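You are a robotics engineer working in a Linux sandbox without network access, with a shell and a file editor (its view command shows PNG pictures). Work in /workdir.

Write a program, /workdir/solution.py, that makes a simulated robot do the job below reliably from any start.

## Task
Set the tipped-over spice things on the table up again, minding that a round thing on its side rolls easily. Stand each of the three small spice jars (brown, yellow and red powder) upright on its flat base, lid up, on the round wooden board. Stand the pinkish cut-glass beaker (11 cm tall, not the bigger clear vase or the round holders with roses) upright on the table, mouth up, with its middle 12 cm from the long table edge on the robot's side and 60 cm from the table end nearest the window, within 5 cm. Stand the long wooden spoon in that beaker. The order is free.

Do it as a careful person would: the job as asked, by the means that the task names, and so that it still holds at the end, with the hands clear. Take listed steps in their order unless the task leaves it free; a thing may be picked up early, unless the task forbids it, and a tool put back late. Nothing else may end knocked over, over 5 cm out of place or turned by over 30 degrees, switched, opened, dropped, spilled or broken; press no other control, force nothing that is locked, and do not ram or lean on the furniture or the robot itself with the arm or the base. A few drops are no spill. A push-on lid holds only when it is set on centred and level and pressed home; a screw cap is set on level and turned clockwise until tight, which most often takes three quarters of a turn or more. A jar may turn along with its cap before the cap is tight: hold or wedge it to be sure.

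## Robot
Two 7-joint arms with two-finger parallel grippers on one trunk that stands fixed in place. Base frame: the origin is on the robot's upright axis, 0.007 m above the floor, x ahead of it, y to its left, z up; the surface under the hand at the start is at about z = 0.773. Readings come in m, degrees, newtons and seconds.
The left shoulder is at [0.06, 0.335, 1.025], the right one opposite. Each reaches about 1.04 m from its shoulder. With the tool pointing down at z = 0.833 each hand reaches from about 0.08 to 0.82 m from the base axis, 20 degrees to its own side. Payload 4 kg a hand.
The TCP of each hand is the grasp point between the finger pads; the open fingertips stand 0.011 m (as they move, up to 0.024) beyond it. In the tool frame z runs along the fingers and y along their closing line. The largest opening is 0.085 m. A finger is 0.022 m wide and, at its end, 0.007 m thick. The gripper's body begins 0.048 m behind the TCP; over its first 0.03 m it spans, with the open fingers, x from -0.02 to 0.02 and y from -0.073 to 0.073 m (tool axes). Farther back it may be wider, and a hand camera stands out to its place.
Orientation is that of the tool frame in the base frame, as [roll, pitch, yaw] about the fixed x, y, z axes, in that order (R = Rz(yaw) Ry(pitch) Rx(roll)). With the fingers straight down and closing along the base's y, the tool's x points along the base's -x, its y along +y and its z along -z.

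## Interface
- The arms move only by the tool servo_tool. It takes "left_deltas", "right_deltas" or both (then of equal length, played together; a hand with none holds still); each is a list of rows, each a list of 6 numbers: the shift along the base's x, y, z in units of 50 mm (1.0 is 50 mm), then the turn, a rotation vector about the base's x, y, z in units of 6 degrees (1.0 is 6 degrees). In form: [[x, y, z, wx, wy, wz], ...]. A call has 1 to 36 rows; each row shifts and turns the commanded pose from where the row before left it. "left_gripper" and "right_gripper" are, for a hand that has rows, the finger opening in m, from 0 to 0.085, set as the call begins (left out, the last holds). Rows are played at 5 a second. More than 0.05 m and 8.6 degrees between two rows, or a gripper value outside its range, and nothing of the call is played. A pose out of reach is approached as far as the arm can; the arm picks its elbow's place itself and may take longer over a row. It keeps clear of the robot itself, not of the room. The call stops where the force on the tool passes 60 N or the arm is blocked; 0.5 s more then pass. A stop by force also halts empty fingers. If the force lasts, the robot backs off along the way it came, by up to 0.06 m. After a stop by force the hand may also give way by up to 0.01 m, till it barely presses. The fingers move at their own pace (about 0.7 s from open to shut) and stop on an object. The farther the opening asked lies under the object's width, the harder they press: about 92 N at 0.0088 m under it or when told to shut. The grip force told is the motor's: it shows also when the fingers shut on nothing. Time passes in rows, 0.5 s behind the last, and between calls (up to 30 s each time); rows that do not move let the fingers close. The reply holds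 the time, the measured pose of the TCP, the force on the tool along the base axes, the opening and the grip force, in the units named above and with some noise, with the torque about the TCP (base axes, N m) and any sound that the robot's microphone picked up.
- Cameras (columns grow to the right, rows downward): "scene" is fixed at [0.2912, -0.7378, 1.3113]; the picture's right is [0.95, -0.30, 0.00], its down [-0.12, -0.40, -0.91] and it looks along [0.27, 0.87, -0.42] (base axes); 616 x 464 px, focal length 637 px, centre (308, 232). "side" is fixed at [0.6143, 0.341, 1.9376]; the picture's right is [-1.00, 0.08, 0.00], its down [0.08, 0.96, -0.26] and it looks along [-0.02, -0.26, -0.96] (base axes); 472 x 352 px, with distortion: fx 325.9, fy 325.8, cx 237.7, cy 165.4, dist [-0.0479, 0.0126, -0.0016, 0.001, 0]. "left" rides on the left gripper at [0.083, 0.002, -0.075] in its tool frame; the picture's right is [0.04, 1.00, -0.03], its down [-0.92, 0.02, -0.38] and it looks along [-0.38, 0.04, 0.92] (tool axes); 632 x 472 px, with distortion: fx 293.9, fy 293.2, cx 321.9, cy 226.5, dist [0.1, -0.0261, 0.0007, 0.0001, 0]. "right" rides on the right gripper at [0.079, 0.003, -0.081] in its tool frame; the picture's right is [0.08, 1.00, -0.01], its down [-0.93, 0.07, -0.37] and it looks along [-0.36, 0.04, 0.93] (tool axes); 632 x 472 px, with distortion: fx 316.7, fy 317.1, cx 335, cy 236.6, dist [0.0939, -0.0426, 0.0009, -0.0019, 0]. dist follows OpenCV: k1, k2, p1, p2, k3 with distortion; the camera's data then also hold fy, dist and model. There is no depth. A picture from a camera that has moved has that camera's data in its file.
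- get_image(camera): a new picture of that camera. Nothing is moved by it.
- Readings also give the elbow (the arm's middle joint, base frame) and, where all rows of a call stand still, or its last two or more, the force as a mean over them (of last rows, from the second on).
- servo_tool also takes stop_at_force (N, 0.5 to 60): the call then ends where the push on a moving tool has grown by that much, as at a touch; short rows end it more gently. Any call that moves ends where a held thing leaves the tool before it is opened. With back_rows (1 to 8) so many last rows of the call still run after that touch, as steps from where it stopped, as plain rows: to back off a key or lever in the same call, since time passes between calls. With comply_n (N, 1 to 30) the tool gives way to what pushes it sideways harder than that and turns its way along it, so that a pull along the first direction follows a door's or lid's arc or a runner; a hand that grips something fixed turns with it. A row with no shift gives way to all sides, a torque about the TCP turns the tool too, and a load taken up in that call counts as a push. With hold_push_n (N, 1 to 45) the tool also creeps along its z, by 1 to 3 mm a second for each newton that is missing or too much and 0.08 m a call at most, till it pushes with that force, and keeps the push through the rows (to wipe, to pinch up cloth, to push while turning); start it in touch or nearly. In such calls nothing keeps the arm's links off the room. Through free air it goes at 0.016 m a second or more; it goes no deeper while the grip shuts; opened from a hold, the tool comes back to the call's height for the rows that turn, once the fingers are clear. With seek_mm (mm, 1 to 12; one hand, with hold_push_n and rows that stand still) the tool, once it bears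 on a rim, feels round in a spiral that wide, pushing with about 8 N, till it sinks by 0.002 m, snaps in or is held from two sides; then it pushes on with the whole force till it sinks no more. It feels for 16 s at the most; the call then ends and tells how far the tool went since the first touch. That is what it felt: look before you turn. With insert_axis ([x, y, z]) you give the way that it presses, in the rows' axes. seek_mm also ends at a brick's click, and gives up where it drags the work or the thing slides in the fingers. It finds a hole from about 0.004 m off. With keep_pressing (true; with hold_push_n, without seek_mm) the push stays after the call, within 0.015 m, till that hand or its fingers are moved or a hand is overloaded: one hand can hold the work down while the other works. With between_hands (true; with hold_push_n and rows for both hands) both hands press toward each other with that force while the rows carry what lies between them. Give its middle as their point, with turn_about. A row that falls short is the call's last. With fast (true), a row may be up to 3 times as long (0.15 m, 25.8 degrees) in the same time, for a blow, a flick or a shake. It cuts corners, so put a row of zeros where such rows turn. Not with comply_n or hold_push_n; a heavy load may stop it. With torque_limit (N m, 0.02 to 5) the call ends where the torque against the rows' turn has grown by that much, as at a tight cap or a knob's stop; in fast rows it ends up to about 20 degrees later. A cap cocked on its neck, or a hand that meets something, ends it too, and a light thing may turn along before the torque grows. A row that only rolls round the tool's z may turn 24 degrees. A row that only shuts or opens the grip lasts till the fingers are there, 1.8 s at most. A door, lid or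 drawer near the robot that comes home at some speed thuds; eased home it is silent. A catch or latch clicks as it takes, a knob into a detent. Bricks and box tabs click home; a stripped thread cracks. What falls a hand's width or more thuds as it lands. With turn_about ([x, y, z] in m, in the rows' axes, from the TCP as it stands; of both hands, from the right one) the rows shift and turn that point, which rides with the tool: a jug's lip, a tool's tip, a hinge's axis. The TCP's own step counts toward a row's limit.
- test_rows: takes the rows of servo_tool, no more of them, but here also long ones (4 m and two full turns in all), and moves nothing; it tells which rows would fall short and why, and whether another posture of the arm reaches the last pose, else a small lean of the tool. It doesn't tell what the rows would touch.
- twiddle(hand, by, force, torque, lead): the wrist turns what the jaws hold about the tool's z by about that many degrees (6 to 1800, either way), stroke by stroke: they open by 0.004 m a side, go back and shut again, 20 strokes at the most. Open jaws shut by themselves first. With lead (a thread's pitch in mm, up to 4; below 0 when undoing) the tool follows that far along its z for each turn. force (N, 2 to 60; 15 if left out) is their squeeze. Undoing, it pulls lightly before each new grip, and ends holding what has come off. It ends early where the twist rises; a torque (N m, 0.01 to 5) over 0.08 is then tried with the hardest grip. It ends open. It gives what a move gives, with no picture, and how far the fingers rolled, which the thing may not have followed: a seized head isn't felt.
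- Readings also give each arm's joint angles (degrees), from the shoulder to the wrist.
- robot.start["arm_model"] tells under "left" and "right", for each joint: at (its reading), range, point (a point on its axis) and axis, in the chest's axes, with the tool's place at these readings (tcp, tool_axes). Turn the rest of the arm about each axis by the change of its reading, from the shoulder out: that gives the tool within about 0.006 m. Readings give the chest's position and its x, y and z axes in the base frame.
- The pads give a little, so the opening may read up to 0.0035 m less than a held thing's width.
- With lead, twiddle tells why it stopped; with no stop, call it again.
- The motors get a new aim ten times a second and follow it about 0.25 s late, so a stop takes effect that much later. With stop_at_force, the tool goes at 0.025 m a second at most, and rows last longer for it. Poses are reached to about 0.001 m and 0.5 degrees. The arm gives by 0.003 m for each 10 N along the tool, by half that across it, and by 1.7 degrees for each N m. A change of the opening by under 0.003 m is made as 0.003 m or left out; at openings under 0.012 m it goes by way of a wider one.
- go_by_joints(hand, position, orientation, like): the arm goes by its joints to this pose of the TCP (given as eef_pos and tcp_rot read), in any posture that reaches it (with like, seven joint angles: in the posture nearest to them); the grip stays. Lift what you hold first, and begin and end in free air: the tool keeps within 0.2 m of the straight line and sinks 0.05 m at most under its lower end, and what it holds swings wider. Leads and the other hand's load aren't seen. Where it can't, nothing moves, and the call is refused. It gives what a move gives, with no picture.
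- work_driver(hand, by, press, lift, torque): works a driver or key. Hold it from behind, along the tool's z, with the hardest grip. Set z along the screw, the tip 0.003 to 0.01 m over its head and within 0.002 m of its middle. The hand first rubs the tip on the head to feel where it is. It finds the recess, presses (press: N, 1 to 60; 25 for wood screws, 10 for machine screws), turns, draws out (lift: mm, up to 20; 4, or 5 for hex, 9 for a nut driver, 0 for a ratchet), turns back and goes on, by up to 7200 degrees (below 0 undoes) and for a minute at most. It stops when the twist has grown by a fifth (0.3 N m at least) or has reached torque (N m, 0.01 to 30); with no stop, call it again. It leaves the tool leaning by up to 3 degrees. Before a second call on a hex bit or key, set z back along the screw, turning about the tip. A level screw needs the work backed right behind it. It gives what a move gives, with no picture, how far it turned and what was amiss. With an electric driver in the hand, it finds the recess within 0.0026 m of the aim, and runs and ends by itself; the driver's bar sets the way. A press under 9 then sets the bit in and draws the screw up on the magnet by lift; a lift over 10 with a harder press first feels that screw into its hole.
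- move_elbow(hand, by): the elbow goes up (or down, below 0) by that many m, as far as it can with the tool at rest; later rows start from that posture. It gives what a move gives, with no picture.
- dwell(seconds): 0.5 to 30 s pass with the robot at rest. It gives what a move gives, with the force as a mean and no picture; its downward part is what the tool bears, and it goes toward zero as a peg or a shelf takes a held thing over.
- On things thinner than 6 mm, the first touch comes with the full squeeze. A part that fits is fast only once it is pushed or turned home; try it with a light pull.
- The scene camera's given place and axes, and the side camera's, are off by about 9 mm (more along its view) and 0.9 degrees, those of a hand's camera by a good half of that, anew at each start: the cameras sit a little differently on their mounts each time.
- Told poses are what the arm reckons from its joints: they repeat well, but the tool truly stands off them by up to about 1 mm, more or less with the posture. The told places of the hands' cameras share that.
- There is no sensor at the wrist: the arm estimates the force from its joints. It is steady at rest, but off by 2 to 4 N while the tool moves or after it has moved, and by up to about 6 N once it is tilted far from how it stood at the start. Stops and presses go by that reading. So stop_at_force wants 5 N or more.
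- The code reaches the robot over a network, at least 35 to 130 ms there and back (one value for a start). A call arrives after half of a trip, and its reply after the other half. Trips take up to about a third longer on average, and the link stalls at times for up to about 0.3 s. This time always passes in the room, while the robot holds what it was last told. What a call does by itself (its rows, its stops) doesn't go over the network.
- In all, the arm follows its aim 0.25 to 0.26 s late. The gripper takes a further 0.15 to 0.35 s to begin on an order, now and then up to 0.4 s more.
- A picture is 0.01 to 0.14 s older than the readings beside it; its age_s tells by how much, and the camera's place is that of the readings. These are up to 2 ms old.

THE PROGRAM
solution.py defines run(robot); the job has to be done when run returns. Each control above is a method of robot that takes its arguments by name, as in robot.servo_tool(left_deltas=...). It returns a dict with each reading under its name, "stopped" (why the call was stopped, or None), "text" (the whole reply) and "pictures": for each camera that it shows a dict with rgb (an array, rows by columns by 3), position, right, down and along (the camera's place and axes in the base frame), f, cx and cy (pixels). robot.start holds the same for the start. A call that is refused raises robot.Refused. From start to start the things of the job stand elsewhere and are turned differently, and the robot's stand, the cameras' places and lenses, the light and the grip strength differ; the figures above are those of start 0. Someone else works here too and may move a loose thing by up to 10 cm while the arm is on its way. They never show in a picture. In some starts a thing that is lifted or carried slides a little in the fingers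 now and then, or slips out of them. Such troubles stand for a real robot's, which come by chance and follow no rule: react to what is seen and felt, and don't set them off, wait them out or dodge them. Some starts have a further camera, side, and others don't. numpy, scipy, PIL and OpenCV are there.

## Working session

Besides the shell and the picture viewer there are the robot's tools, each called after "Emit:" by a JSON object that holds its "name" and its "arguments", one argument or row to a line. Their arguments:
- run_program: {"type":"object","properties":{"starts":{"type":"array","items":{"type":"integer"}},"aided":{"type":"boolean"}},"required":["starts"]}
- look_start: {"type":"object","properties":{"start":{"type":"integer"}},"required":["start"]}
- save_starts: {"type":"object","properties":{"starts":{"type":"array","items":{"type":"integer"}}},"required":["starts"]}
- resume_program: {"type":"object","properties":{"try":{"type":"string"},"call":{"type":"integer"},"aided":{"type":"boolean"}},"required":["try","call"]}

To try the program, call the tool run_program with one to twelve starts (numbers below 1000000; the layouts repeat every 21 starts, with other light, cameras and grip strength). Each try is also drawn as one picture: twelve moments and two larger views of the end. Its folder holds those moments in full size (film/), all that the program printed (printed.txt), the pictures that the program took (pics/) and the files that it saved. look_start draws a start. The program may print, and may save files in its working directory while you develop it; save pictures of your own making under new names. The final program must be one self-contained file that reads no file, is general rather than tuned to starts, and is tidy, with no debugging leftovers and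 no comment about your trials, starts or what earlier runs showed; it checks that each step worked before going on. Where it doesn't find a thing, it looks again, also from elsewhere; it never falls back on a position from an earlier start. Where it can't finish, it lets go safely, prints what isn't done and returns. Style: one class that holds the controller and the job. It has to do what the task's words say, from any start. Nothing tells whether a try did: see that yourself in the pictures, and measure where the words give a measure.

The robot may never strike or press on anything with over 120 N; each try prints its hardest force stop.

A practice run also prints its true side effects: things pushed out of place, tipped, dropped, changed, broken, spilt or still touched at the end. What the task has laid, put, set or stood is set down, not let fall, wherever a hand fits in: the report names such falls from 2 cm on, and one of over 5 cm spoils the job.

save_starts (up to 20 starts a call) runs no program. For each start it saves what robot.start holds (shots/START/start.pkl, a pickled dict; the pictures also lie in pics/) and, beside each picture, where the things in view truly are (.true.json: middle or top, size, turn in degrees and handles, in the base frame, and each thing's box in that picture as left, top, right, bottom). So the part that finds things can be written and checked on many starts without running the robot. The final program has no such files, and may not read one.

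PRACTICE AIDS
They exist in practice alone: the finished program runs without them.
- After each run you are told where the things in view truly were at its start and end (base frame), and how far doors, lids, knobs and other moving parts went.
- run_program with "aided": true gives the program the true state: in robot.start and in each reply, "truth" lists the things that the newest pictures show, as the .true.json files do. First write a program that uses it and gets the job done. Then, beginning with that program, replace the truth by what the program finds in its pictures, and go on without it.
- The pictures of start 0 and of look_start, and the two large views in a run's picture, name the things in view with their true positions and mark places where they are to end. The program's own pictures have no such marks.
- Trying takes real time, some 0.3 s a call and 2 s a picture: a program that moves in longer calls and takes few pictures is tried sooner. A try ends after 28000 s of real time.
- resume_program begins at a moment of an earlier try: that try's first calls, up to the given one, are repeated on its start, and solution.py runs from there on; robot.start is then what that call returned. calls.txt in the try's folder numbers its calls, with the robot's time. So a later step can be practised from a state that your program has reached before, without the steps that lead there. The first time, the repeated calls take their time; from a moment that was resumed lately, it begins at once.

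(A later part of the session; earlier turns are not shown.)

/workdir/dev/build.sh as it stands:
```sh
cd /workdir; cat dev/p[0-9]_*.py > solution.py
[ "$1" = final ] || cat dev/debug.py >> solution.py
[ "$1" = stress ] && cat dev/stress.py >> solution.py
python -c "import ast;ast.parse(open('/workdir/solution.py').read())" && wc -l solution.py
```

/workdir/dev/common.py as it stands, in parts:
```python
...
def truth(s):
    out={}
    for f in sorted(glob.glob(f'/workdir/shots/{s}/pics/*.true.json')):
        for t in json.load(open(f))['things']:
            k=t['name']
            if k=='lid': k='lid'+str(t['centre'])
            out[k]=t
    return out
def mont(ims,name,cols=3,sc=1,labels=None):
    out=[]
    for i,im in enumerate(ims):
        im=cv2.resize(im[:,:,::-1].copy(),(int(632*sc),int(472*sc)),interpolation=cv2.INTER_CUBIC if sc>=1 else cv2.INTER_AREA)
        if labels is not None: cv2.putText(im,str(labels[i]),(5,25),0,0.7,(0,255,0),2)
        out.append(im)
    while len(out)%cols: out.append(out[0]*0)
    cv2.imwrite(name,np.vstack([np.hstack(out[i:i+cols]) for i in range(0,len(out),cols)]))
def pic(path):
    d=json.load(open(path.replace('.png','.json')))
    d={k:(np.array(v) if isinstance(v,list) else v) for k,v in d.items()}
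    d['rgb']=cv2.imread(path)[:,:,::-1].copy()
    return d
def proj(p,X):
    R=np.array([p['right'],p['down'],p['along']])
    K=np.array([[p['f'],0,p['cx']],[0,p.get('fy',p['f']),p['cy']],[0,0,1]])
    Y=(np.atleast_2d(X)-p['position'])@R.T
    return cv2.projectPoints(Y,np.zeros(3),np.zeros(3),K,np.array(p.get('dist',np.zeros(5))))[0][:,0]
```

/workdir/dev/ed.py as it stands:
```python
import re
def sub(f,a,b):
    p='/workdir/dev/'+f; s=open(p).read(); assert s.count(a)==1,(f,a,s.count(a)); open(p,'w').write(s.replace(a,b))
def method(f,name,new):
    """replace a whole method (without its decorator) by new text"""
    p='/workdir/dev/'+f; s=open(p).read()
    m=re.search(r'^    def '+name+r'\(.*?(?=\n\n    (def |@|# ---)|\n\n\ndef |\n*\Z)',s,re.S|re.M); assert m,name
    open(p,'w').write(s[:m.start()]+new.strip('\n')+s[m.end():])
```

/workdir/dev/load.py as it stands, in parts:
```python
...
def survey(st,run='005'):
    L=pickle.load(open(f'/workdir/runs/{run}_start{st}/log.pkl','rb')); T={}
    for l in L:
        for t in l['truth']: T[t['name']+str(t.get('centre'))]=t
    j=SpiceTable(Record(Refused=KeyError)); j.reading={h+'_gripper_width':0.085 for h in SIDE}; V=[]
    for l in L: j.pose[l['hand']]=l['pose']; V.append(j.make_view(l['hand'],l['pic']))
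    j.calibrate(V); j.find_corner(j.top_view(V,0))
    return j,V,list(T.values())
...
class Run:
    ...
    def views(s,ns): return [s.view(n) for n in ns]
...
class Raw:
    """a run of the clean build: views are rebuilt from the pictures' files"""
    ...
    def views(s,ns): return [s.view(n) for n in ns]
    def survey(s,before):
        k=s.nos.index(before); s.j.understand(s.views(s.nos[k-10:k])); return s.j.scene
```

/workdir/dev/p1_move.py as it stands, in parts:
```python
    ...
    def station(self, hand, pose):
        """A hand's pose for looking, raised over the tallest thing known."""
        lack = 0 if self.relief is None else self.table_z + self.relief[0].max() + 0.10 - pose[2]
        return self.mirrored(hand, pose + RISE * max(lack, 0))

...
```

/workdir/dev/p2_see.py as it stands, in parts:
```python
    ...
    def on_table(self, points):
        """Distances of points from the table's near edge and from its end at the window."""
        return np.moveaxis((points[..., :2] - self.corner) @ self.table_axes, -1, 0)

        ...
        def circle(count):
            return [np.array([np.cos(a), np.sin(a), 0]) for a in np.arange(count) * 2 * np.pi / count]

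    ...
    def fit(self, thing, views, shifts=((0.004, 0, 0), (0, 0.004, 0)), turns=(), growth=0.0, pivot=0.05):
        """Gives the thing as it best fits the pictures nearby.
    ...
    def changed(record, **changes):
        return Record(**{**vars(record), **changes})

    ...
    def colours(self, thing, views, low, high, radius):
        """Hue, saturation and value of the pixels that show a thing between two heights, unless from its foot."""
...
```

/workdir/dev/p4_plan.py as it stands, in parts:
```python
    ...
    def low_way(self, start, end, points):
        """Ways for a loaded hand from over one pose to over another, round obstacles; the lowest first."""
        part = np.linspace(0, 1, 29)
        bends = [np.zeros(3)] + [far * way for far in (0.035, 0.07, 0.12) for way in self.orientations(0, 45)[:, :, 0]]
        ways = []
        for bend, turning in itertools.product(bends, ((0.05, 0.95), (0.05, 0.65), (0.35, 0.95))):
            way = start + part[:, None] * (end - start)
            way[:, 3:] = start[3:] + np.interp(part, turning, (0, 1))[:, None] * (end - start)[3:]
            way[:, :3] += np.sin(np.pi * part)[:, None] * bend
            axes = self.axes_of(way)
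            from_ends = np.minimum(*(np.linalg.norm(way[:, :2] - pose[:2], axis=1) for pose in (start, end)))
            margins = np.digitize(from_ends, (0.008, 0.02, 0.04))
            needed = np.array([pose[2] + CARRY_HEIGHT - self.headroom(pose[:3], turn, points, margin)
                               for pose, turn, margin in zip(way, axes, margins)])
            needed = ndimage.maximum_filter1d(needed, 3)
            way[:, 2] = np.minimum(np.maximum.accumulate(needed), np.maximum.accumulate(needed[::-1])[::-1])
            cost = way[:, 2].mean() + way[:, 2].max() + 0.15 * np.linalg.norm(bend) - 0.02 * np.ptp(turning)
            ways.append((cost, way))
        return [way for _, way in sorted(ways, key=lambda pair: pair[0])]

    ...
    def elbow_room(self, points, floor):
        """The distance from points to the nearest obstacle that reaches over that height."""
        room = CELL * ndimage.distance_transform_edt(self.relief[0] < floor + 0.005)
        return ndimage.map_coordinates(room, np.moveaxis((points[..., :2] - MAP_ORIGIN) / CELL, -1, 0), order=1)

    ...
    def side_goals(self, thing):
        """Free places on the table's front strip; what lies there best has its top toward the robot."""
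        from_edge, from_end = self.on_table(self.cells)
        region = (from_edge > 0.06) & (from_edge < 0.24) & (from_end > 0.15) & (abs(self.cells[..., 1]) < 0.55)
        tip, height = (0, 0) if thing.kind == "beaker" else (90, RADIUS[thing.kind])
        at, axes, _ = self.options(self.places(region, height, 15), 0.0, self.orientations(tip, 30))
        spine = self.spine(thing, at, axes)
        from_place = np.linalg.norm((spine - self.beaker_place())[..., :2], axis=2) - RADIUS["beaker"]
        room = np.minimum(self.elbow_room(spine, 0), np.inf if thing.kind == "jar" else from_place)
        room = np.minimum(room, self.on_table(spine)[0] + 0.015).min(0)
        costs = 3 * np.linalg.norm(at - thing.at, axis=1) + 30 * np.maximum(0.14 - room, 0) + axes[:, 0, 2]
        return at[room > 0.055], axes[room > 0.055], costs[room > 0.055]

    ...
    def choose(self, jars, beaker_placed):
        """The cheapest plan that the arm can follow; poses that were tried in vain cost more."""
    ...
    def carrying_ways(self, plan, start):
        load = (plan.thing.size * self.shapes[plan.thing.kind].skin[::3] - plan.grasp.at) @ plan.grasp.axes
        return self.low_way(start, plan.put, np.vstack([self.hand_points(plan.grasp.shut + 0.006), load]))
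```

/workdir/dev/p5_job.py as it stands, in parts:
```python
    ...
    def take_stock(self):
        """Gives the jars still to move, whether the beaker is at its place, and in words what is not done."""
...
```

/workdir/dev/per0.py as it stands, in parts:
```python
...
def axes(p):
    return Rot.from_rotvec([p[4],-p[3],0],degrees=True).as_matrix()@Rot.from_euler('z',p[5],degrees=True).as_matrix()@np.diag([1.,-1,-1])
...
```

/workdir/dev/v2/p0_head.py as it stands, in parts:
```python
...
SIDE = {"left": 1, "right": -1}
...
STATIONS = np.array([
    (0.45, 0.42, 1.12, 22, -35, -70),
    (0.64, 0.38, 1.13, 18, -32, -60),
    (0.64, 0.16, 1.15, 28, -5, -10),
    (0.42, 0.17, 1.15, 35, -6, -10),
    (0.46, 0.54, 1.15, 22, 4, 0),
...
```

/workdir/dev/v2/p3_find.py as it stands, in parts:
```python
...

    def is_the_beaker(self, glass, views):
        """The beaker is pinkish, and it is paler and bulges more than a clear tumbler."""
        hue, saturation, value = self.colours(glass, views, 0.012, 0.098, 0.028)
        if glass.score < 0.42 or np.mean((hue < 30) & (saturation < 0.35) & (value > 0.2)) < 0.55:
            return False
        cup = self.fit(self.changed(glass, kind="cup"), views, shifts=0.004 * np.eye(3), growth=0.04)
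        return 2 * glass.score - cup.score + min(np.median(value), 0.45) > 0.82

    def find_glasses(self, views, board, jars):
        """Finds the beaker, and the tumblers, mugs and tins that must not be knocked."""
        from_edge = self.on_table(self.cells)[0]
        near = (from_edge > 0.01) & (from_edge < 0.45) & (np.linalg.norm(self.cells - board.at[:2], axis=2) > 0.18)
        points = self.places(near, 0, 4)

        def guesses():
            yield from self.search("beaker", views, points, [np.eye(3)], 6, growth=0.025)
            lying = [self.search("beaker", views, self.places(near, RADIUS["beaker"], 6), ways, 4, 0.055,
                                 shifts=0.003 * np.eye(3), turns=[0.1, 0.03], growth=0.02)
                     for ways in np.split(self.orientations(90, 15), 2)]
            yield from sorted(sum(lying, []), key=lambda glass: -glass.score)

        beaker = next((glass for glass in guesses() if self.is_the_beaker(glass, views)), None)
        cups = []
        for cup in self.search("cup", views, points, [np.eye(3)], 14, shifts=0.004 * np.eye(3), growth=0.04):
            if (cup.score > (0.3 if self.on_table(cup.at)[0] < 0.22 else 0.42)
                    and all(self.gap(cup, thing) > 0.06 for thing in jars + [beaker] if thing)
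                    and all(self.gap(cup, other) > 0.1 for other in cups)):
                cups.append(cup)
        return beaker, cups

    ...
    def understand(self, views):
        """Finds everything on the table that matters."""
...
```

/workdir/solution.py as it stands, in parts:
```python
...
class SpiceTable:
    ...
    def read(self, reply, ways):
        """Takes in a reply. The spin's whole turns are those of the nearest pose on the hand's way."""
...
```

```bash
cd /workdir/dev && python - <<'E'
from ed import *
sub('p3_find.py','near = (from_edge > 0.01) & (from_edge < 0.45)','near = (from_edge > -0.01) & (from_edge < 0.45)')
sub('p4_plan.py','''            cost = way[:, 2].mean() + way[:, 2].max() + 0.15 * np.linalg.norm(bend) - 0.02 * np.ptp(turning)
            ways.append((cost, way))
''','''            cost = way[:, 2].mean() + way[:, 2].max() + 0.15 * np.linalg.norm(bend) - 0.02 * np.ptp(turning)
            ways.append((cost + 30 * np.maximum(0.055 - self.on_table(way)[0], 0).mean(), way))
''')
sub('p4_plan.py','"""Ways for a loaded hand from over one pose to over another, round obstacles; the lowest first."""','"""Ways for a loaded hand from over one pose to over another; first those that are low and shun the edge."""')
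sub('p4_plan.py','''        room = np.minimum(self.elbow_room(spine, 0), np.inf if thing.kind == "jar" else from_place)
        room = np.minimum(room, self.on_table(spine)[0] + 0.015).min(0)
        costs = 3 * np.linalg.norm(at - thing.at, axis=1) + 30 * np.maximum(0.14 - room, 0) + axes[:, 0, 2]
''','''        room = np.minimum(self.elbow_room(spine, 0), from_place if thing.kind == "spoon" else np.inf)
        room = np.minimum(room, self.on_table(spine)[0] + (0.015 if tip else 0.06)).min(0)
        travel = np.linalg.norm(at - thing.at, axis=1) + (0 if tip else from_place[0])
        costs = 3 * travel + 30 * np.maximum(0.14 - room, 0) + axes[:, 0, 2]
''')
E
cat > t33.py <<'E'
from load import *
r=Raw('023_start121'); j=r.j; j.can_follow=lambda *a:True
for n in (138,264,317,342,367,391,415,439,463):
    S=r.survey(n); k=r.nos.index(n) if 0 else None
E
cat > t33.py <<'E'
from load import *
r=Raw('023_start121'); j=r.j; j.can_follow=lambda *a:True
for n in (138,264,317,342,367,391,415,439,463):
    k=r.nos.index(n); V=r.views(r.nos[k:k+10]); j.understand(V); b=j.scene.beaker
    if n>300:
        g=j.fit(Record(kind='beaker',at=np.array([0.437,-0.283,j.table_z]),axes=np.eye(3),size=1.0),V,growth=0.025)
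        hue,s,v=j.colours(g,V,0.012,0.098,0.028); cup=j.fit(j.changed(g,kind='cup'),V,shifts=0.004*np.eye(3),growth=0.04)
        print(n,b and b.at,g.at,round(g.score,2),'pink',np.mean((hue<30)&(s<0.35)&(v>0.2)).round(2),np.percentile(hue,[25,50,75]),'cup',round(cup.score,2),np.median(v),j.on_table(g.at))
    if b and n<330:
        for h in SIDE: j.pose[h]=j.station(h,STATIONS[0])
        jars,placed,_=j.take_stock(); j.tried=[]; p=j.choose(jars,placed); print(p.thing.kind,p.hand,p.cost,p.take,p.put)
        W=j.carrying_ways(p,p.take)[0]; print(' edge',j.on_table(W)[0].min(),'top',W[:,2].max())
E
python t33.py
```

```text
beaker right 4.422906498337474 [ 0.694 -0.172  0.873 25.    -0.     0.   ] [ 0.49  -0.16   0.873  0.    25.    90.   ]
 edge 0.06766890575262215 top 0.8971972968285294
beaker right 0.11249999999999996 [   0.58    -0.491    0.873   17.678   17.678 -135.   ] [  0.534  -0.084   0.873   0.     25.    -90.   ]
 edge 0.12000000000000002 top 0.9371660647524499
317 [ 0.437 -0.284  0.772] [ 0.436 -0.285  0.772] 0.42 pink 0.99 [-10.      0.      6.667] cup 0.37 0.5176471 [0.001 0.412]
beaker right 0.1875 [  0.437  -0.284   0.87    6.47  -24.148 -75.   ] [ 0.534 -0.084  0.87  25.    -0.     0.   ]
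 edge 0.0014213360259732397 top 0.8932218247545616
342 None [ 0.438 -0.284  0.772] 0.4 pink 0.99 [-6.667  4.     6.667] cup 0.42 0.52156866 [0.003 0.412]
367 [ 0.436 -0.285  0.772] [ 0.436 -0.285  0.772] 0.44 pink 1.0 [-7.5    4.286  8.571] cup 0.4 0.56078434 [0.001 0.411]
391 [ 0.438 -0.283  0.772] [ 0.437 -0.283  0.772] 0.49 pink 0.99 [-8.571  0.     6.667] cup 0.46 0.52156866 [0.002 0.413]
415 None [ 0.437 -0.282  0.772] 0.41 pink 0.99 [-6.167  0.     6.667] cup 0.32 0.54509807 [0.002 0.414]
439 None [ 0.437 -0.284  0.772] 0.41 pink 0.99 [-6.  0.  6.] cup 0.36 0.5411765 [0.001 0.412]
463 [ 0.438 -0.283  0.772] [ 0.438 -0.283  0.772] 0.47 pink 1.0 [-10.      0.      6.667] cup 0.41 0.5294118 [0.002 0.413]
```

```bash
cd /workdir/dev && python - <<'E'
from ed import *
method('p3_find.py','is_the_beaker','''
    def is_the_beaker(self, glass, views):
        """The beaker is pinkish, and it is paler and bulges more than a clear tumbler."""
        hue, saturation, value = self.colours(glass, views, 0.012, 0.098, 0.028)
        score = glass.score + 0.02 * max(self.doubt - 2, 0)
        if score < 0.42 or np.mean((hue < 30) & (saturation < 0.35) & (value > 0.2)) < 0.55:
            return False
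        cup = self.fit(self.changed(glass, kind="cup"), views, shifts=0.004 * np.eye(3), growth=0.04)
        return 2 * score - cup.score + min(np.median(value), 0.45) > 0.82
''')
E
cd ..; sh dev/build.sh final; awk 'length>120' solution.py
```

```text
1200 solution.py
```

Emit:
{"name": "resume_program", "arguments": {
  "try": "023_start121",
  "call": 274
}}

```text
start 121: the program ran to its end; ended at 756 s after 167 calls; force stops 0; side effects: tea tin was pushed out of place; picture: runs/025_start121/film.png
truly, at the start (base frame, m): cumin jar middle [0.592, 0.052, 0.794], turned -73.0 degrees; round wooden board middle [0.853, 0.115, 0.786], turned -84.0 degrees; turmeric jar middle [0.655, -0.075, 0.794], turned -49.0 degrees; paprika jar middle [0.68, 0.186, 0.824], turned -177.0 degrees; cut glass beaker middle [0.693, -0.172, 0.827], turned -87.0 degrees; table front strip top [0.527, 0.063, 0.773], turned -84.0 degrees; wooden spoon middle [0.471, 0.179, 0.781], turned 71.0 degrees; lid middle [0.43, 0.456, 0.88], turned 63.0 degrees; lid middle [0.607, -0.329, 0.88], turned -167.0 degrees; lid middle [0.68, 0.186, 0.869], turned -177.0 degrees; lid middle [0.549, 0.039, 0.794], turned -73.0 degrees; masala tin middle [0.43, 0.456, 0.829], turned 63.0 degrees; masala tin middle [0.607, -0.329, 0.829], turned -167.0 degrees; lid middle [0.621, -0.104, 0.794], turned -49.0 degrees
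truly, at the end (base frame, m): cumin jar middle [0.75, 0.097, 0.847], turned 30.0 degrees; round wooden board middle [0.854, 0.115, 0.786], turned -84.0 degrees; turmeric jar middle [0.79, 0.011, 0.847], turned 87.0 degrees; paprika jar middle [0.764, 0.185, 0.847], turned -158.0 degrees; cut glass beaker middle [0.535, -0.084, 0.827], turned 12.0 degrees; table front strip top [0.527, 0.063, 0.773], turned -84.0 degrees; wooden spoon middle [0.568, -0.105, 0.913], turned 149.0 degrees; lid middle [0.43, 0.456, 0.88], turned 63.0 degrees; lid middle [0.574, -0.359, 0.88], turned 156.0 degrees; masala tin middle [0.43, 0.456, 0.829], turned 63.0 degrees; masala tin middle [0.574, -0.359, 0.829], turned 156.0 degrees; steel snack bowl middle [0.657, 0.531, 0.793], turned -119.0 degrees
truly, parts that move: kitchen scale tare button slides from 0 (shut) to 2 (open) mm: -0 at the start, -0 to -0 on the way, -0 at the end
All done.
```

```bash
cd /workdir/dev && ls ../runs/025_start121/pics | head -12; ls ../runs | tail -4; python - <<'E'
from common import *
print({k:t['centre'] for k,t in truth(121).items() if 'tin' in k or 'tumb' in k or 'mug' in k})
fs=sorted(glob.glob('/workdir/runs/025_start121/pics/*right.png'),key=lambda f:int(os.path.basename(f).split('_')[0])); print([os.path.basename(f) for f in fs][:8],len(fs))
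ims=[]
for f in (fs[1],fs[-5]):
    p=pic(f); im=p['rgb']
    for X,c in (([0.607,-0.329,0.885],(255,0,0)),([0.574,-0.359,0.885],(0,255,0))): cv2.circle(im,tuple(np.int32(proj(p,X)[0])),5,c,-1)
    ims.append(im)
mont(ims,'/tmp/a.png',2,0.7,[os.path.basename(f) for f in (fs[1],fs[-5])])
E
```

```text
317_left.json
317_left.png
318_right.json
318_right.png
325_left.json
325_left.png
326_right.json
326_right.png
328_left.json
328_left.png
329_right.json
329_right.png
023_start129
023_start130
023_start131
025_start121
{'masala tin': [0.607, -0.329, 0.829], 'tumbler': [0.51, 0.485, 0.822]}
['318_right.png', '326_right.png', '329_right.png', '332_right.png', '335_right.png', '338_right.png', '348_right.png', '350_right.png'] 32
```

View /tmp/a.png

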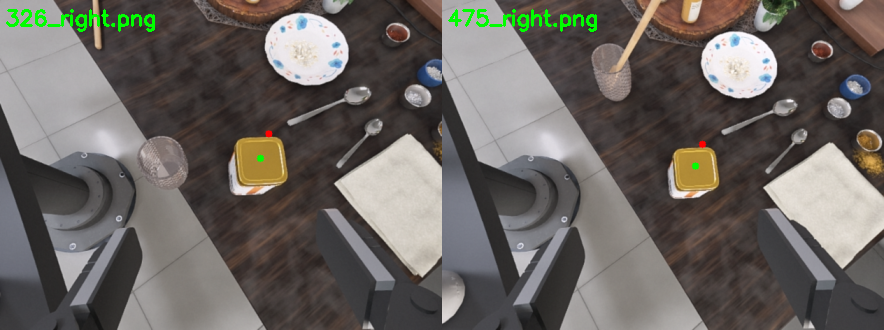

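Emit:
{"name": "run_program", "arguments": {
  "starts": [121,132,133,134,135,136,137,138,139,140,141,142]
}}

```text
start 121: the program ran to its end; ended at 716 s after 408 calls; force stops 0; side effects: none; picture: runs/026_start121/film.png
truly, at the start (base frame, m): cumin jar middle [0.592, 0.052, 0.794], turned -73.0 degrees; round wooden board middle [0.853, 0.115, 0.786], turned -84.0 degrees; turmeric jar middle [0.655, -0.075, 0.794], turned -49.0 degrees; paprika jar middle [0.68, 0.186, 0.824], turned -177.0 degrees; cut glass beaker middle [0.693, -0.172, 0.827], turned -87.0 degrees; table front strip top [0.527, 0.063, 0.773], turned -84.0 degrees; wooden spoon middle [0.471, 0.179, 0.781], turned 71.0 degrees; lid middle [0.68, 0.186, 0.869], turned -177.0 degrees; lid middle [0.549, 0.039, 0.794], turned -73.0 degrees; tumbler middle [0.572, -0.305, 0.822], turned 53.0 degrees; mug middle [0.44, 0.502, 0.822], turned 96.0 degrees; lid middle [0.621, -0.104, 0.794], turned -49.0 degrees
truly, at the end (base frame, m): cumin jar middle [0.748, 0.097, 0.847], turned 29.0 degrees; round wooden board middle [0.854, 0.115, 0.786], turned -84.0 degrees; turmeric jar middle [0.788, 0.015, 0.847], turned 87.0 degrees; paprika jar middle [0.783, 0.177, 0.847], turned -134.0 degrees; cut glass beaker middle [0.521, -0.076, 0.827], turned -75.0 degrees; table front strip top [0.527, 0.063, 0.773], turned -84.0 degrees; wooden spoon middle [0.557, -0.094, 0.914], turned 151.0 degrees; mug middle [0.44, 0.502, 0.822], turned 96.0 degrees; tumbler middle [0.572, -0.305, 0.822], turned 53.0 degrees; steel snack bowl middle [0.657, 0.531, 0.793], turned -119.0 degrees
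truly, parts that move: kitchen scale tare button slides from 0 (shut) to 2 (open) mm: -0 at the start, -0 to -0 on the way, -0 at the end
Looking again, since the beaker is slipping out.
All done.

start 132: the program ran to its end; ended at 540 s after 336 calls; force stops 0; side effects: none; picture: runs/026_start132/film.png
truly, at the start (base frame, m): cumin jar middle [0.621, -0.043, 0.794], turned -81.0 degrees; round wooden board middle [0.891, -0.005, 0.785], turned -90.0 degrees; turmeric jar middle [0.669, -0.164, 0.794], turned -55.0 degrees; paprika jar middle [0.635, 0.131, 0.794], turned -118.0 degrees; cut glass beaker middle [0.701, -0.278, 0.827], turned -89.0 degrees; table front strip top [0.56, -0.019, 0.772], turned -90.0 degrees; wooden spoon middle [0.494, 0.236, 0.78], turned 74.0 degrees; lid middle [0.501, -0.391, 0.88], turned 176.0 degrees; lid middle [0.595, 0.152, 0.794], turned -118.0 degrees; lid middle [0.577, -0.051, 0.794], turned -81.0 degrees
truly, at the end (base frame, m): cumin jar middle [0.788, -0.001, 0.846], turned 7.0 degrees; round wooden board middle [0.891, -0.005, 0.785], turned -90.0 degrees; turmeric jar middle [0.797, -0.081, 0.846], turned 91.0 degrees; paprika jar middle [0.83, 0.071, 0.846], turned 98.0 degrees; cut glass beaker middle [0.547, -0.162, 0.827], turned -75.0 degrees; table front strip top [0.56, -0.019, 0.772], turned -90.0 degrees; wooden spoon middle [0.579, -0.184, 0.913], turned 140.0 degrees; lid middle [0.501, -0.391, 0.88], turned 176.0 degrees; masala tin middle [0.501, -0.391, 0.829], turned 176.0 degrees; mug middle [0.626, 0.522, 0.82], turned 110.0 degrees
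truly, parts that move: kitchen scale tare button slides from 0 (shut) to 2 (open) mm: -0 at the start, -0 to -0 on the way, -0 at the end
All done.

start 133: the program ran to its end; ended at 685 s after 417 calls; force stops 0; side effects: none; picture: runs/026_start133/film.png
truly, at the start (base frame, m): cumin jar middle [0.699, 0.009, 0.833], turned -48.0 degrees; round wooden board middle [0.877, 0.009, 0.794], turned -91.0 degrees; turmeric jar middle [0.725, -0.095, 0.833], turned -91.0 degrees; paprika jar middle [0.697, 0.065, 0.833], turned 25.0 degrees; cut glass beaker middle [0.688, -0.262, 0.84], turned -98.0 degrees; table front strip top [0.546, -0.003, 0.782], turned -91.0 degrees; wooden spoon middle [0.557, 0.45, 0.79], turned -97.0 degrees; lid middle [0.697, 0.065, 0.878], turned 25.0 degrees; lid middle [0.699, 0.009, 0.878], turned -48.0 degrees; lid middle [0.557, -0.435, 0.889], turned -28.0 degrees; lid middle [0.725, -0.095, 0.878], turned -91.0 degrees; masala tin middle [0.557, -0.435, 0.838], turned -28.0 degrees
truly, at the end (base frame, m): cumin jar middle [0.763, 0.011, 0.854], turned 26.0 degrees; round wooden board middle [0.877, 0.009, 0.794], turned -91.0 degrees; turmeric jar middle [0.776, -0.049, 0.854], turned -60.0 degrees; paprika jar middle [0.811, 0.095, 0.854], turned 55.0 degrees; cut glass beaker middle [0.533, -0.149, 0.84], turned -98.0 degrees; table front strip top [0.546, -0.003, 0.782], turned -91.0 degrees; wooden spoon middle [0.565, -0.177, 0.933], turned 140.0 degrees; lid middle [0.557, -0.435, 0.889], turned -28.0 degrees; masala tin middle [0.557, -0.435, 0.838], turned -28.0 degrees
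truly, parts that move: kitchen scale tare button slides from 0 (shut) to 2 (open) mm: -0 at the start, -0 to -0 on the way, -0 at the end
Looking again, since the arm was stopped: stopped in row 4 (left hand): the held thing left the tool; the commanded pose is now the measured one.
Looking again, since the arm was stopped: stopped in row 4 (left hand): the held thing left the tool; the commanded pose is now the measured one.
All done.

start 134: the program ran to its end; ended at 683 s after 426 calls; force stops 0; side effects: none; picture: runs/026_start134/film.png
truly, at the start (base frame, m): cumin jar middle [0.573, -0.007, 0.796], turned 105.0 degrees; round wooden board middle [0.827, 0.104, 0.787], turned -84.0 degrees; turmeric jar middle [0.611, -0.094, 0.795], turned -47.0 degrees; paprika jar middle [0.653, 0.171, 0.826], turned 50.0 degrees; cut glass beaker middle [0.663, -0.179, 0.83], turned -87.0 degrees; table front strip top [0.5, 0.052, 0.774], turned -84.0 degrees; wooden spoon middle [0.408, 0.288, 0.782], turned 69.0 degrees; lid middle [0.653, 0.171, 0.87], turned 50.0 degrees; lid middle [0.522, -0.324, 0.882], turned 21.0 degrees; lid middle [0.53, -0.018, 0.796], turned 105.0 degrees; masala tin middle [0.522, -0.324, 0.831], turned 21.0 degrees
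truly, at the end (base frame, m): cumin jar middle [0.726, 0.089, 0.848], turned -100.0 degrees; round wooden board middle [0.827, 0.104, 0.787], turned -84.0 degrees; turmeric jar middle [0.758, -0.002, 0.848], turned 105.0 degrees; paprika jar middle [0.754, 0.174, 0.848], turned 84.0 degrees; cut glass beaker middle [0.506, -0.099, 0.83], turned 3.0 degrees; table front strip top [0.5, 0.052, 0.774], turned -84.0 degrees; wooden spoon middle [0.538, -0.123, 0.918], turned 141.0 degrees; lid middle [0.522, -0.324, 0.882], turned 21.0 degrees; masala tin middle [0.522, -0.324, 0.831], turned 21.0 degrees; steel snack bowl middle [0.628, 0.53, 0.796], turned -122.0 degrees; kitchen scale tare button middle [0.552, 0.625, 0.793], slid to -0.0 (shut 0.0, open 0.002)
truly, parts that move: kitchen scale tare button slides from 0 (shut) to 2 (open) mm: -0 at the start, -0 to -0 on the way, -0 at the end
All done.

start 135: the program ran to its end; ended at 617 s after 400 calls; force stops 0; side effects: none; picture: runs/026_start135/film.png
truly, at the start (base frame, m): cumin jar middle [0.6, -0.034, 0.793], turned -86.0 degrees; round wooden board middle [0.881, -0.048, 0.785], turned -96.0 degrees; turmeric jar middle [0.648, -0.203, 0.794], turned 119.0 degrees; paprika jar middle [0.723, 0.051, 0.824], turned 81.0 degrees; cut glass beaker middle [0.666, -0.287, 0.827], turned -99.0 degrees; table front strip top [0.55, -0.028, 0.772], turned -96.0 degrees; wooden spoon middle [0.577, 0.332, 0.78], turned -74.0 degrees; lid middle [0.556, -0.037, 0.793], turned -86.0 degrees; lid middle [0.723, 0.051, 0.868], turned 81.0 degrees
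truly, at the end (base frame, m): cumin jar middle [0.768, -0.037, 0.846], turned 75.0 degrees; round wooden board middle [0.881, -0.048, 0.785], turned -96.0 degrees; turmeric jar middle [0.793, -0.134, 0.846], turned 44.0 degrees; paprika jar middle [0.821, 0.03, 0.846], turned 80.0 degrees; cut glass beaker middle [0.526, -0.168, 0.827], turned -84.0 degrees; table front strip top [0.55, -0.028, 0.772], turned -96.0 degrees; wooden spoon middle [0.558, -0.191, 0.913], turned 141.0 degrees; lid middle [0.543, -0.462, 0.879], turned 32.0 degrees; masala tin middle [0.543, -0.462, 0.829], turned 32.0 degrees; lid middle [0.658, 0.601, 0.879], turned -106.0 degrees; masala tin middle [0.658, 0.601, 0.829], turned -106.0 degrees
truly, parts that move: kitchen scale tare button slides from 0 (shut) to 2 (open) mm: -0 at the start, -0 to -0 on the way, -0 at the end
All done.

start 136: the program ran to its end; ended at 523 s after 332 calls; force stops 0; side effects: none; picture: runs/026_start136/film.png
truly, at the start (base frame, m): cumin jar middle [0.593, -0.032, 0.795], turned -80.0 degrees; round wooden board middle [0.846, -0.013, 0.787], turned -89.0 degrees; turmeric jar middle [0.641, -0.165, 0.796], turned -54.0 degrees; paprika jar middle [0.68, 0.07, 0.826], turned -89.0 degrees; cut glass beaker middle [0.662, -0.288, 0.83], turned -90.0 degrees; table front strip top [0.516, -0.033, 0.774], turned -89.0 degrees; wooden spoon middle [0.54, 0.141, 0.782], turned -98.0 degrees; lid middle [0.523, -0.46, 0.882], turned 7.0 degrees; lid middle [0.68, 0.07, 0.87], turned -89.0 degrees; masala tin middle [0.523, -0.46, 0.831], turned 7.0 degrees; lid middle [0.605, -0.191, 0.796], turned -54.0 degrees; lid middle [0.549, -0.04, 0.795], turned -80.0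 degrees; mug middle [0.455, 0.424, 0.82], turned 136.0 degrees
truly, at the end (base frame, m): cumin jar middle [0.743, -0.013, 0.848], turned 75.0 degrees; round wooden board middle [0.846, -0.013, 0.787], turned -89.0 degrees; turmeric jar middle [0.761, -0.089, 0.848], turned 91.0 degrees; paprika jar middle [0.785, 0.06, 0.848], turned -60.0 degrees; cut glass beaker middle [0.511, -0.176, 0.83], turned -88.0 degrees; table front strip top [0.516, -0.033, 0.774], turned -89.0 degrees; wooden spoon middle [0.538, -0.205, 0.918], turned 131.0 degrees; lid middle [0.523, -0.46, 0.882], turned 7.0 degrees; mug middle [0.455, 0.424, 0.82], turned 136.0 degrees; masala tin middle [0.523, -0.46, 0.831], turned 7.0 degrees; steel snack bowl middle [0.662, 0.412, 0.795], turned -93.0 degrees
truly, parts that move: kitchen scale tare button slides from 0 (shut) to 2 (open) mm: -0 at the start, -0 to -0 on the way, -0 at the end
All done.

start 137: the simulator could not run this start; take another

start 138: the program ran to its end; ended at 514 s after 328 calls; force stops 0; side effects: none; picture: runs/026_start138/film.png
truly, at the start (base frame, m): cumin jar middle [0.627, -0.094, 0.805], turned -85.0 degrees; round wooden board middle [0.908, -0.089, 0.796], turned -94.0 degrees; turmeric jar middle [0.645, -0.252, 0.805], turned -56.0 degrees; paprika jar middle [0.746, 0.008, 0.835], turned 77.0 degrees; cut glass beaker middle [0.705, -0.327, 0.838], turned -102.0 degrees; table front strip top [0.577, -0.08, 0.784], turned -94.0 degrees; wooden spoon middle [0.563, 0.18, 0.791], turned 76.0 degrees; lid middle [0.746, 0.008, 0.88], turned 77.0 degrees; lid middle [0.583, -0.098, 0.805], turned -85.0 degrees; lid middle [0.607, -0.276, 0.804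], turned -56.0 degrees
truly, at the end (base frame, m): cumin jar middle [0.796, -0.081, 0.858], turned 25.0 degrees; round wooden board middle [0.908, -0.089, 0.796], turned -94.0 degrees; turmeric jar middle [0.807, -0.161, 0.858], turned 75.0 degrees; paprika jar middle [0.845, -0.005, 0.858], turned 47.0 degrees; cut glass beaker middle [0.554, -0.222, 0.838], turned -131.0 degrees; table front strip top [0.577, -0.08, 0.784], turned -94.0 degrees; wooden spoon middle [0.587, -0.244, 0.925], turned 143.0 degrees; lid middle [0.581, 0.502, 0.891], turned 88.0 degrees; masala tin middle [0.581, 0.502, 0.84], turned 88.0 degrees
truly, parts that move: kitchen scale tare button slides from 0 (shut) to 2 (open) mm: -0 at the start, -0 to -0 on the way, -0 at the end
All done.

start 139: the program ran to its end; ended at 605 s after 362 calls; force stops 0; side effects: none; picture: runs/026_start139/film.png
truly, at the start (base frame, m): cumin jar middle [0.614, -0.046, 0.797], turned -86.0 degrees; round wooden board middle [0.862, -0.034, 0.788], turned -91.0 degrees; turmeric jar middle [0.65, -0.202, 0.797], turned -54.0 degrees; paprika jar middle [0.699, 0.056, 0.827], turned 89.0 degrees; cut glass beaker middle [0.667, -0.304, 0.831], turned -106.0 degrees; table front strip top [0.531, -0.041, 0.776], turned -91.0 degrees; wooden spoon middle [0.498, 0.033, 0.783], turned 113.0 degrees; lid middle [0.607, 0.155, 0.883], turned -90.0 degrees; masala tin middle [0.607, 0.155, 0.832], turned -90.0 degrees; lid middle [0.699, 0.056, 0.871], turned 89.0 degrees; lid middle [0.569, -0.049, 0.797], turned -86.0 degrees; tumbler middle [0.484, -0.436, 0.821], turned 17.0 degrees; lid middle [0.614, -0.229, 0.797], turned -53.0 degrees
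truly, at the end (base frame, m): cumin jar middle [0.752, -0.032, 0.849], turned 70.0 degrees; round wooden board middle [0.862, -0.034, 0.788], turned -91.0 degrees; turmeric jar middle [0.779, -0.128, 0.849], turned 48.0 degrees; paprika jar middle [0.792, 0.043, 0.849], turned 29.0 degrees; cut glass beaker middle [0.515, -0.187, 0.831], turned -2.0 degrees; table front strip top [0.531, -0.041, 0.776], turned -91.0 degrees; wooden spoon middle [0.542, -0.216, 0.918], turned 135.0 degrees; tumbler middle [0.484, -0.436, 0.821], turned 17.0 degrees; lid middle [0.607, 0.155, 0.883], turned -90.0 degrees
truly, parts that move: kitchen scale tare button slides from 0 (shut) to 2 (open) mm: -0 at the start, -0 to -0 on the way, -0 at the end
All done.

start 140: the program ran to its end; ended at 886 s after 528 calls; force stops 0; side effects: none; picture: runs/026_start140/film.png
truly, at the start (base frame, m): cumin jar middle [0.644, 0.048, 0.795], turned -82.0 degrees; round wooden board middle [0.892, 0.072, 0.786], turned -88.0 degrees; turmeric jar middle [0.686, -0.104, 0.795], turned -53.0 degrees; paprika jar middle [0.72, 0.149, 0.825], turned 71.0 degrees; cut glass beaker middle [0.707, -0.194, 0.828], turned -102.0 degrees; table front strip top [0.562, 0.048, 0.774], turned -88.0 degrees; wooden spoon middle [0.468, 0.435, 0.781], turned -103.0 degrees; lid middle [0.628, 0.288, 0.881], turned 2.0 degrees
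truly, at the end (base frame, m): cumin jar middle [0.783, 0.07, 0.848], turned 74.0 degrees; round wooden board middle [0.892, 0.072, 0.786], turned -88.0 degrees; turmeric jar middle [0.814, -0.022, 0.848], turned 60.0 degrees; paprika jar middle [0.824, 0.152, 0.848], turned 10.0 degrees; cut glass beaker middle [0.558, -0.099, 0.828], turned -33.0 degrees; table front strip top [0.562, 0.048, 0.774], turned -88.0 degrees; wooden spoon middle [0.572, -0.135, 0.915], turned 110.0 degrees; lid middle [0.628, 0.288, 0.881], turned 2.0 degrees; masala tin middle [0.628, 0.288, 0.83], turned 2.0 degrees; lid middle [0.538, 0.726, 0.881], turned 146.0 degrees
truly, parts that move: kitchen scale tare button slides from 0 (shut) to 2 (open) mm: -0 at the start, -0 to -0 on the way, -0 at the end
Looking again, since the beaker is slipping out.
Looking again, since the arm was stopped: stopped in row 5 (left hand): the held thing left the tool; the commanded pose is now the measured one.
All done.

start 141: the program ran to its end; ended at 529 s after 358 calls; force stops 0; side effects: none; picture: runs/026_start141/film.png
truly, at the start (base frame, m): cumin jar middle [0.655, 0.105, 0.803], turned -79.0 degrees; round wooden board middle [0.893, 0.141, 0.794], turned -85.0 degrees; turmeric jar middle [0.688, -0.031, 0.803], turned -49.0 degrees; paprika jar middle [0.652, 0.262, 0.803], turned 70.0 degrees; cut glass beaker middle [0.727, -0.146, 0.837], turned -68.0 degrees; table front strip top [0.565, 0.096, 0.782], turned -85.0 degrees; wooden spoon middle [0.542, 0.179, 0.79], turned -11.0 degrees; tumbler middle [0.532, -0.289, 0.831], turned -41.0 degrees; lid middle [0.555, 0.441, 0.889], turned 111.0 degrees; lid middle [0.655, -0.06, 0.803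], turned -49.0 degrees; lid middle [0.611, 0.096, 0.803], turned -79.0 degrees; lid middle [0.61, 0.277, 0.803], turned 70.0 degrees; masala tin middle [0.555, 0.441, 0.838], turned 111.0 degrees
truly, at the end (base frame, m): cumin jar middle [0.772, 0.175, 0.856], turned 103.0 degrees; round wooden board middle [0.893, 0.141, 0.794], turned -85.0 degrees; turmeric jar middle [0.806, 0.067, 0.856], turned 104.0 degrees; paprika jar middle [0.816, 0.214, 0.856], turned 153.0 degrees; cut glass beaker middle [0.568, -0.052, 0.837], turned -68.0 degrees; table front strip top [0.565, 0.096, 0.782], turned -85.0 degrees; wooden spoon middle [0.589, -0.085, 0.926], turned 120.0 degrees; lid middle [0.555, 0.441, 0.889], turned 111.0 degrees; masala tin middle [0.555, 0.441, 0.838], turned 111.0 degrees; tumbler middle [0.532, -0.289, 0.831], turned -41.0 degrees
truly, parts that move: kitchen scale tare button slides from 0 (shut) to 2 (open) mm: -0 at the start, -0 to -0 on the way, -0 at the end
All done.

start 142: the program ran to its end; ended at 691 s after 401 calls; force stops 0; side effects: none; picture: runs/026_start142/film.png
truly, at the start (base frame, m): cumin jar middle [0.593, 0.072, 0.794], turned -76.0 degrees; round wooden board middle [0.853, 0.115, 0.786], turned -84.0 degrees; turmeric jar middle [0.657, -0.069, 0.794], turned -46.0 degrees; paprika jar middle [0.68, 0.186, 0.824], turned -177.0 degrees; cut glass beaker middle [0.693, -0.172, 0.827], turned -87.0 degrees; table front strip top [0.527, 0.063, 0.773], turned -84.0 degrees; wooden spoon middle [0.471, 0.179, 0.781], turned 71.0 degrees; lid middle [0.68, 0.186, 0.869], turned -177.0 degrees; lid middle [0.55, 0.062, 0.793], turned -76.0 degrees; tumbler middle [0.572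, -0.305, 0.822], turned 53.0 degrees; lid middle [0.625, -0.1, 0.794], turned -46.0 degrees; mug middle [0.44, 0.502, 0.822], turned 96.0 degrees
truly, at the end (base frame, m): cumin jar middle [0.751, 0.1, 0.847], turned 90.0 degrees; round wooden board middle [0.853, 0.115, 0.786], turned -84.0 degrees; turmeric jar middle [0.787, 0.011, 0.847], turned 99.0 degrees; paprika jar middle [0.78, 0.189, 0.847], turned -154.0 degrees; cut glass beaker middle [0.538, -0.083, 0.827], turned -41.0 degrees; table front strip top [0.527, 0.063, 0.773], turned -84.0 degrees; wooden spoon middle [0.573, -0.1, 0.914], turned 152.0 degrees; mug middle [0.44, 0.502, 0.822], turned 96.0 degrees; tumbler middle [0.572, -0.305, 0.822], turned 53.0 degrees; steel snack bowl middle [0.657, 0.531, 0.793], turned -119.0 degrees
truly, parts that move: kitchen scale tare button slides from 0 (shut) to 2 (open) mm: -0 at the start, -0 to -0 on the way, -0 at the end
Looking again, since the beaker is no longer where it was.
All done.
```

```bash
cd /workdir && python - <<'E'
import numpy as np, cv2, glob
D={ # jars, board, beaker, strip, turn, spoon
121:([[.748,.097,.847],[.788,.015,.847],[.783,.177,.847]],[.854,.115],[.521,-.076,.827],[.527,.063,.773],-84,[.557,-.094,.914]),
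132:([[.788,-.001,.846],[.797,-.081,.846],[.83,.071,.846]],[.891,-.005],[.547,-.162,.827],[.56,-.019,.772],-90,[.579,-.184,.913]),
133:([[.763,.011,.854],[.776,-.049,.854],[.811,.095,.854]],[.877,.009],[.533,-.149,.84],[.546,-.003,.782],-91,[.565,-.177,.933]),
134:([[.726,.089,.848],[.758,-.002,.848],[.754,.174,.848]],[.827,.104],[.506,-.099,.83],[.5,.052,.774],-84,[.538,-.123,.918]),
135:([[.768,-.037,.846],[.793,-.134,.846],[.821,.03,.846]],[.881,-.048],[.526,-.168,.827],[.55,-.028,.772],-96,[.558,-.191,.913]),
136:([[.743,-.013,.848],[.761,-.089,.848],[.785,.06,.848]],[.846,-.013],[.511,-.176,.83],[.516,-.033,.774],-89,[.538,-.205,.918]),
138:([[.796,-.081,.858],[.807,-.161,.858],[.845,-.005,.858]],[.908,-.089],[.554,-.222,.838],[.577,-.08,.784],-94,[.587,-.244,.925]),
139:([[.752,-.032,.849],[.779,-.128,.849],[.792,.043,.849]],[.862,-.034],[.515,-.187,.831],[.531,-.041,.776],-91,[.542,-.216,.918]),
140:([[.783,.07,.848],[.814,-.022,.848],[.824,.152,.848]],[.892,.072],[.558,-.099,.828],[.562,.048,.774],-88,[.572,-.135,.915]),
141:([[.772,.175,.856],[.806,.067,.856],[.816,.214,.856]],[.893,.141],[.568,-.052,.837],[.565,.096,.782],-85,[.589,-.085,.926]),
142:([[.751,.1,.847],[.787,.011,.847],[.78,.189,.847]],[.853,.115],[.538,-.083,.827],[.527,.063,.773],-84,[.573,-.1,.914])}
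ims=[]
for s,(J,B,G,T,a,S) in D.items():
    a=np.radians(a+90); R=np.array([[np.cos(a),-np.sin(a)],[np.sin(a),np.cos(a)]]); goal=T[:2]+R@[-.01,-.15]; J=np.array(J)
    print(s,'jars r',np.int32(1000*np.linalg.norm(J[:,:2]-B,axis=1)),'z',np.int32(np.rint(1000*(J[:,2]-T[2]))),'beaker off %.0f z %.0f'%(1000*np.linalg.norm(G[:2]-goal),1000*(G[2]-T[2])),'spoon aside %.0f z %.0f'%(1000*np.linalg.norm(np.subtract(S,G)[:2]),1000*(S[2]-T[2])))
    im=cv2.resize(cv2.imread(sorted(glob.glob(f'runs/026_start{s}/film/11_*'))[0]),(400,300),interpolation=cv2.INTER_AREA); cv2.putText(im,str(s),(5,22),0,.7,(0,0,255),2); ims.append(im)
ims.append(ims[0]*0); cv2.imwrite('/tmp/a.png',np.vstack([np.hstack(ims[i:i+4]) for i in (0,4,8)]))
E
cmp solution.py runs/026_start142/solution.py && echo same; grep -n "open(\|pickle\|truth\|_log\|note\|start [0-9]" solution.py; grep -n "#" solution.py | grep -v -- "------"; python - <<'E'
import ast,re
s=open('/workdir/solution.py').read(); t=ast.parse(s)
for n in ast.walk(t):
    if isinstance(n,ast.FunctionDef) and len(re.findall(r'\b'+n.name+r'\b',s))<2: print('unused',n.name)
    if isinstance(n,ast.Name) and isinstance(n.ctx,ast.Store) and n.id.isupper() and len(re.findall(r'\b'+n.id+r'\b',s))<2: print('unused',n.id)
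E
```

```text
121 jars r [107 119  94] z [74 74 74] beaker off 16 z 54 spoon aside 40 z 141
132 jars r [103 120  97] z [74 74 74] beaker off 8 z 55 spoon aside 39 z 141
133 jars r [114 116 108] z [72 72 72] beaker off 4 z 58 spoon aside 43 z 151
134 jars r [102 126 101] z [74 74 74] beaker off 1 z 56 spoon aside 40 z 144
135 jars r [113 123  98] z [74 74 74] beaker off 8 z 55 spoon aside 39 z 141
136 jars r [102 114  95] z [74 74 74] beaker off 8 z 56 spoon aside 40 z 144
138 jars r [112 124 105] z [74 74 74] beaker off 7 z 54 spoon aside 40 z 141
139 jars r [110 125 104] z [73 73 73] beaker off 5 z 55 spoon aside 40 z 142
140 jars r [109 122 104] z [74 74 74] beaker off 3 z 54 spoon aside 39 z 141
141 jars r [125 114 106] z [74 74 74] beaker off 2 z 55 spoon aside 39 z 144
142 jars r [103 123 103] z [74 74 74] beaker off 7 z 54 spoon aside 39 z 141
same
21:# The task's measures for the beaker.
25:# The robot.
36:# The hand behind its fingers, as boxes in the tool's frame: knuckles, body, camera, its bracket, wrist.
43:# Poses from which the left hand looks at the table; the right one mirrors them.
44:# A hand rests at the first, with its joints at about these angles.
54:# The map of the table: rows along x, columns along y; obstacles are kept grown by each of the margins.
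62:# Nominal shapes: sides as lines of (height, radius), rims as (height, radius, way of facing),
63:# and a flat oval as (height of its middle, half length, half width).
82:# Where the jars best stand, in degrees round the board from its front toward the robot's left.
85:# How things are taken, the best of each first: heights along the thing, slants of the fingers toward its
86:# foot and openings for the approach; for a lying thing also how far the fingertips pass its axis (in radii)
87:# and the hand's rolls round that axis.
286:        # Edges are kept as vectors of twice their angle, so that mere texture averages out.
unused run
unused __init__
```

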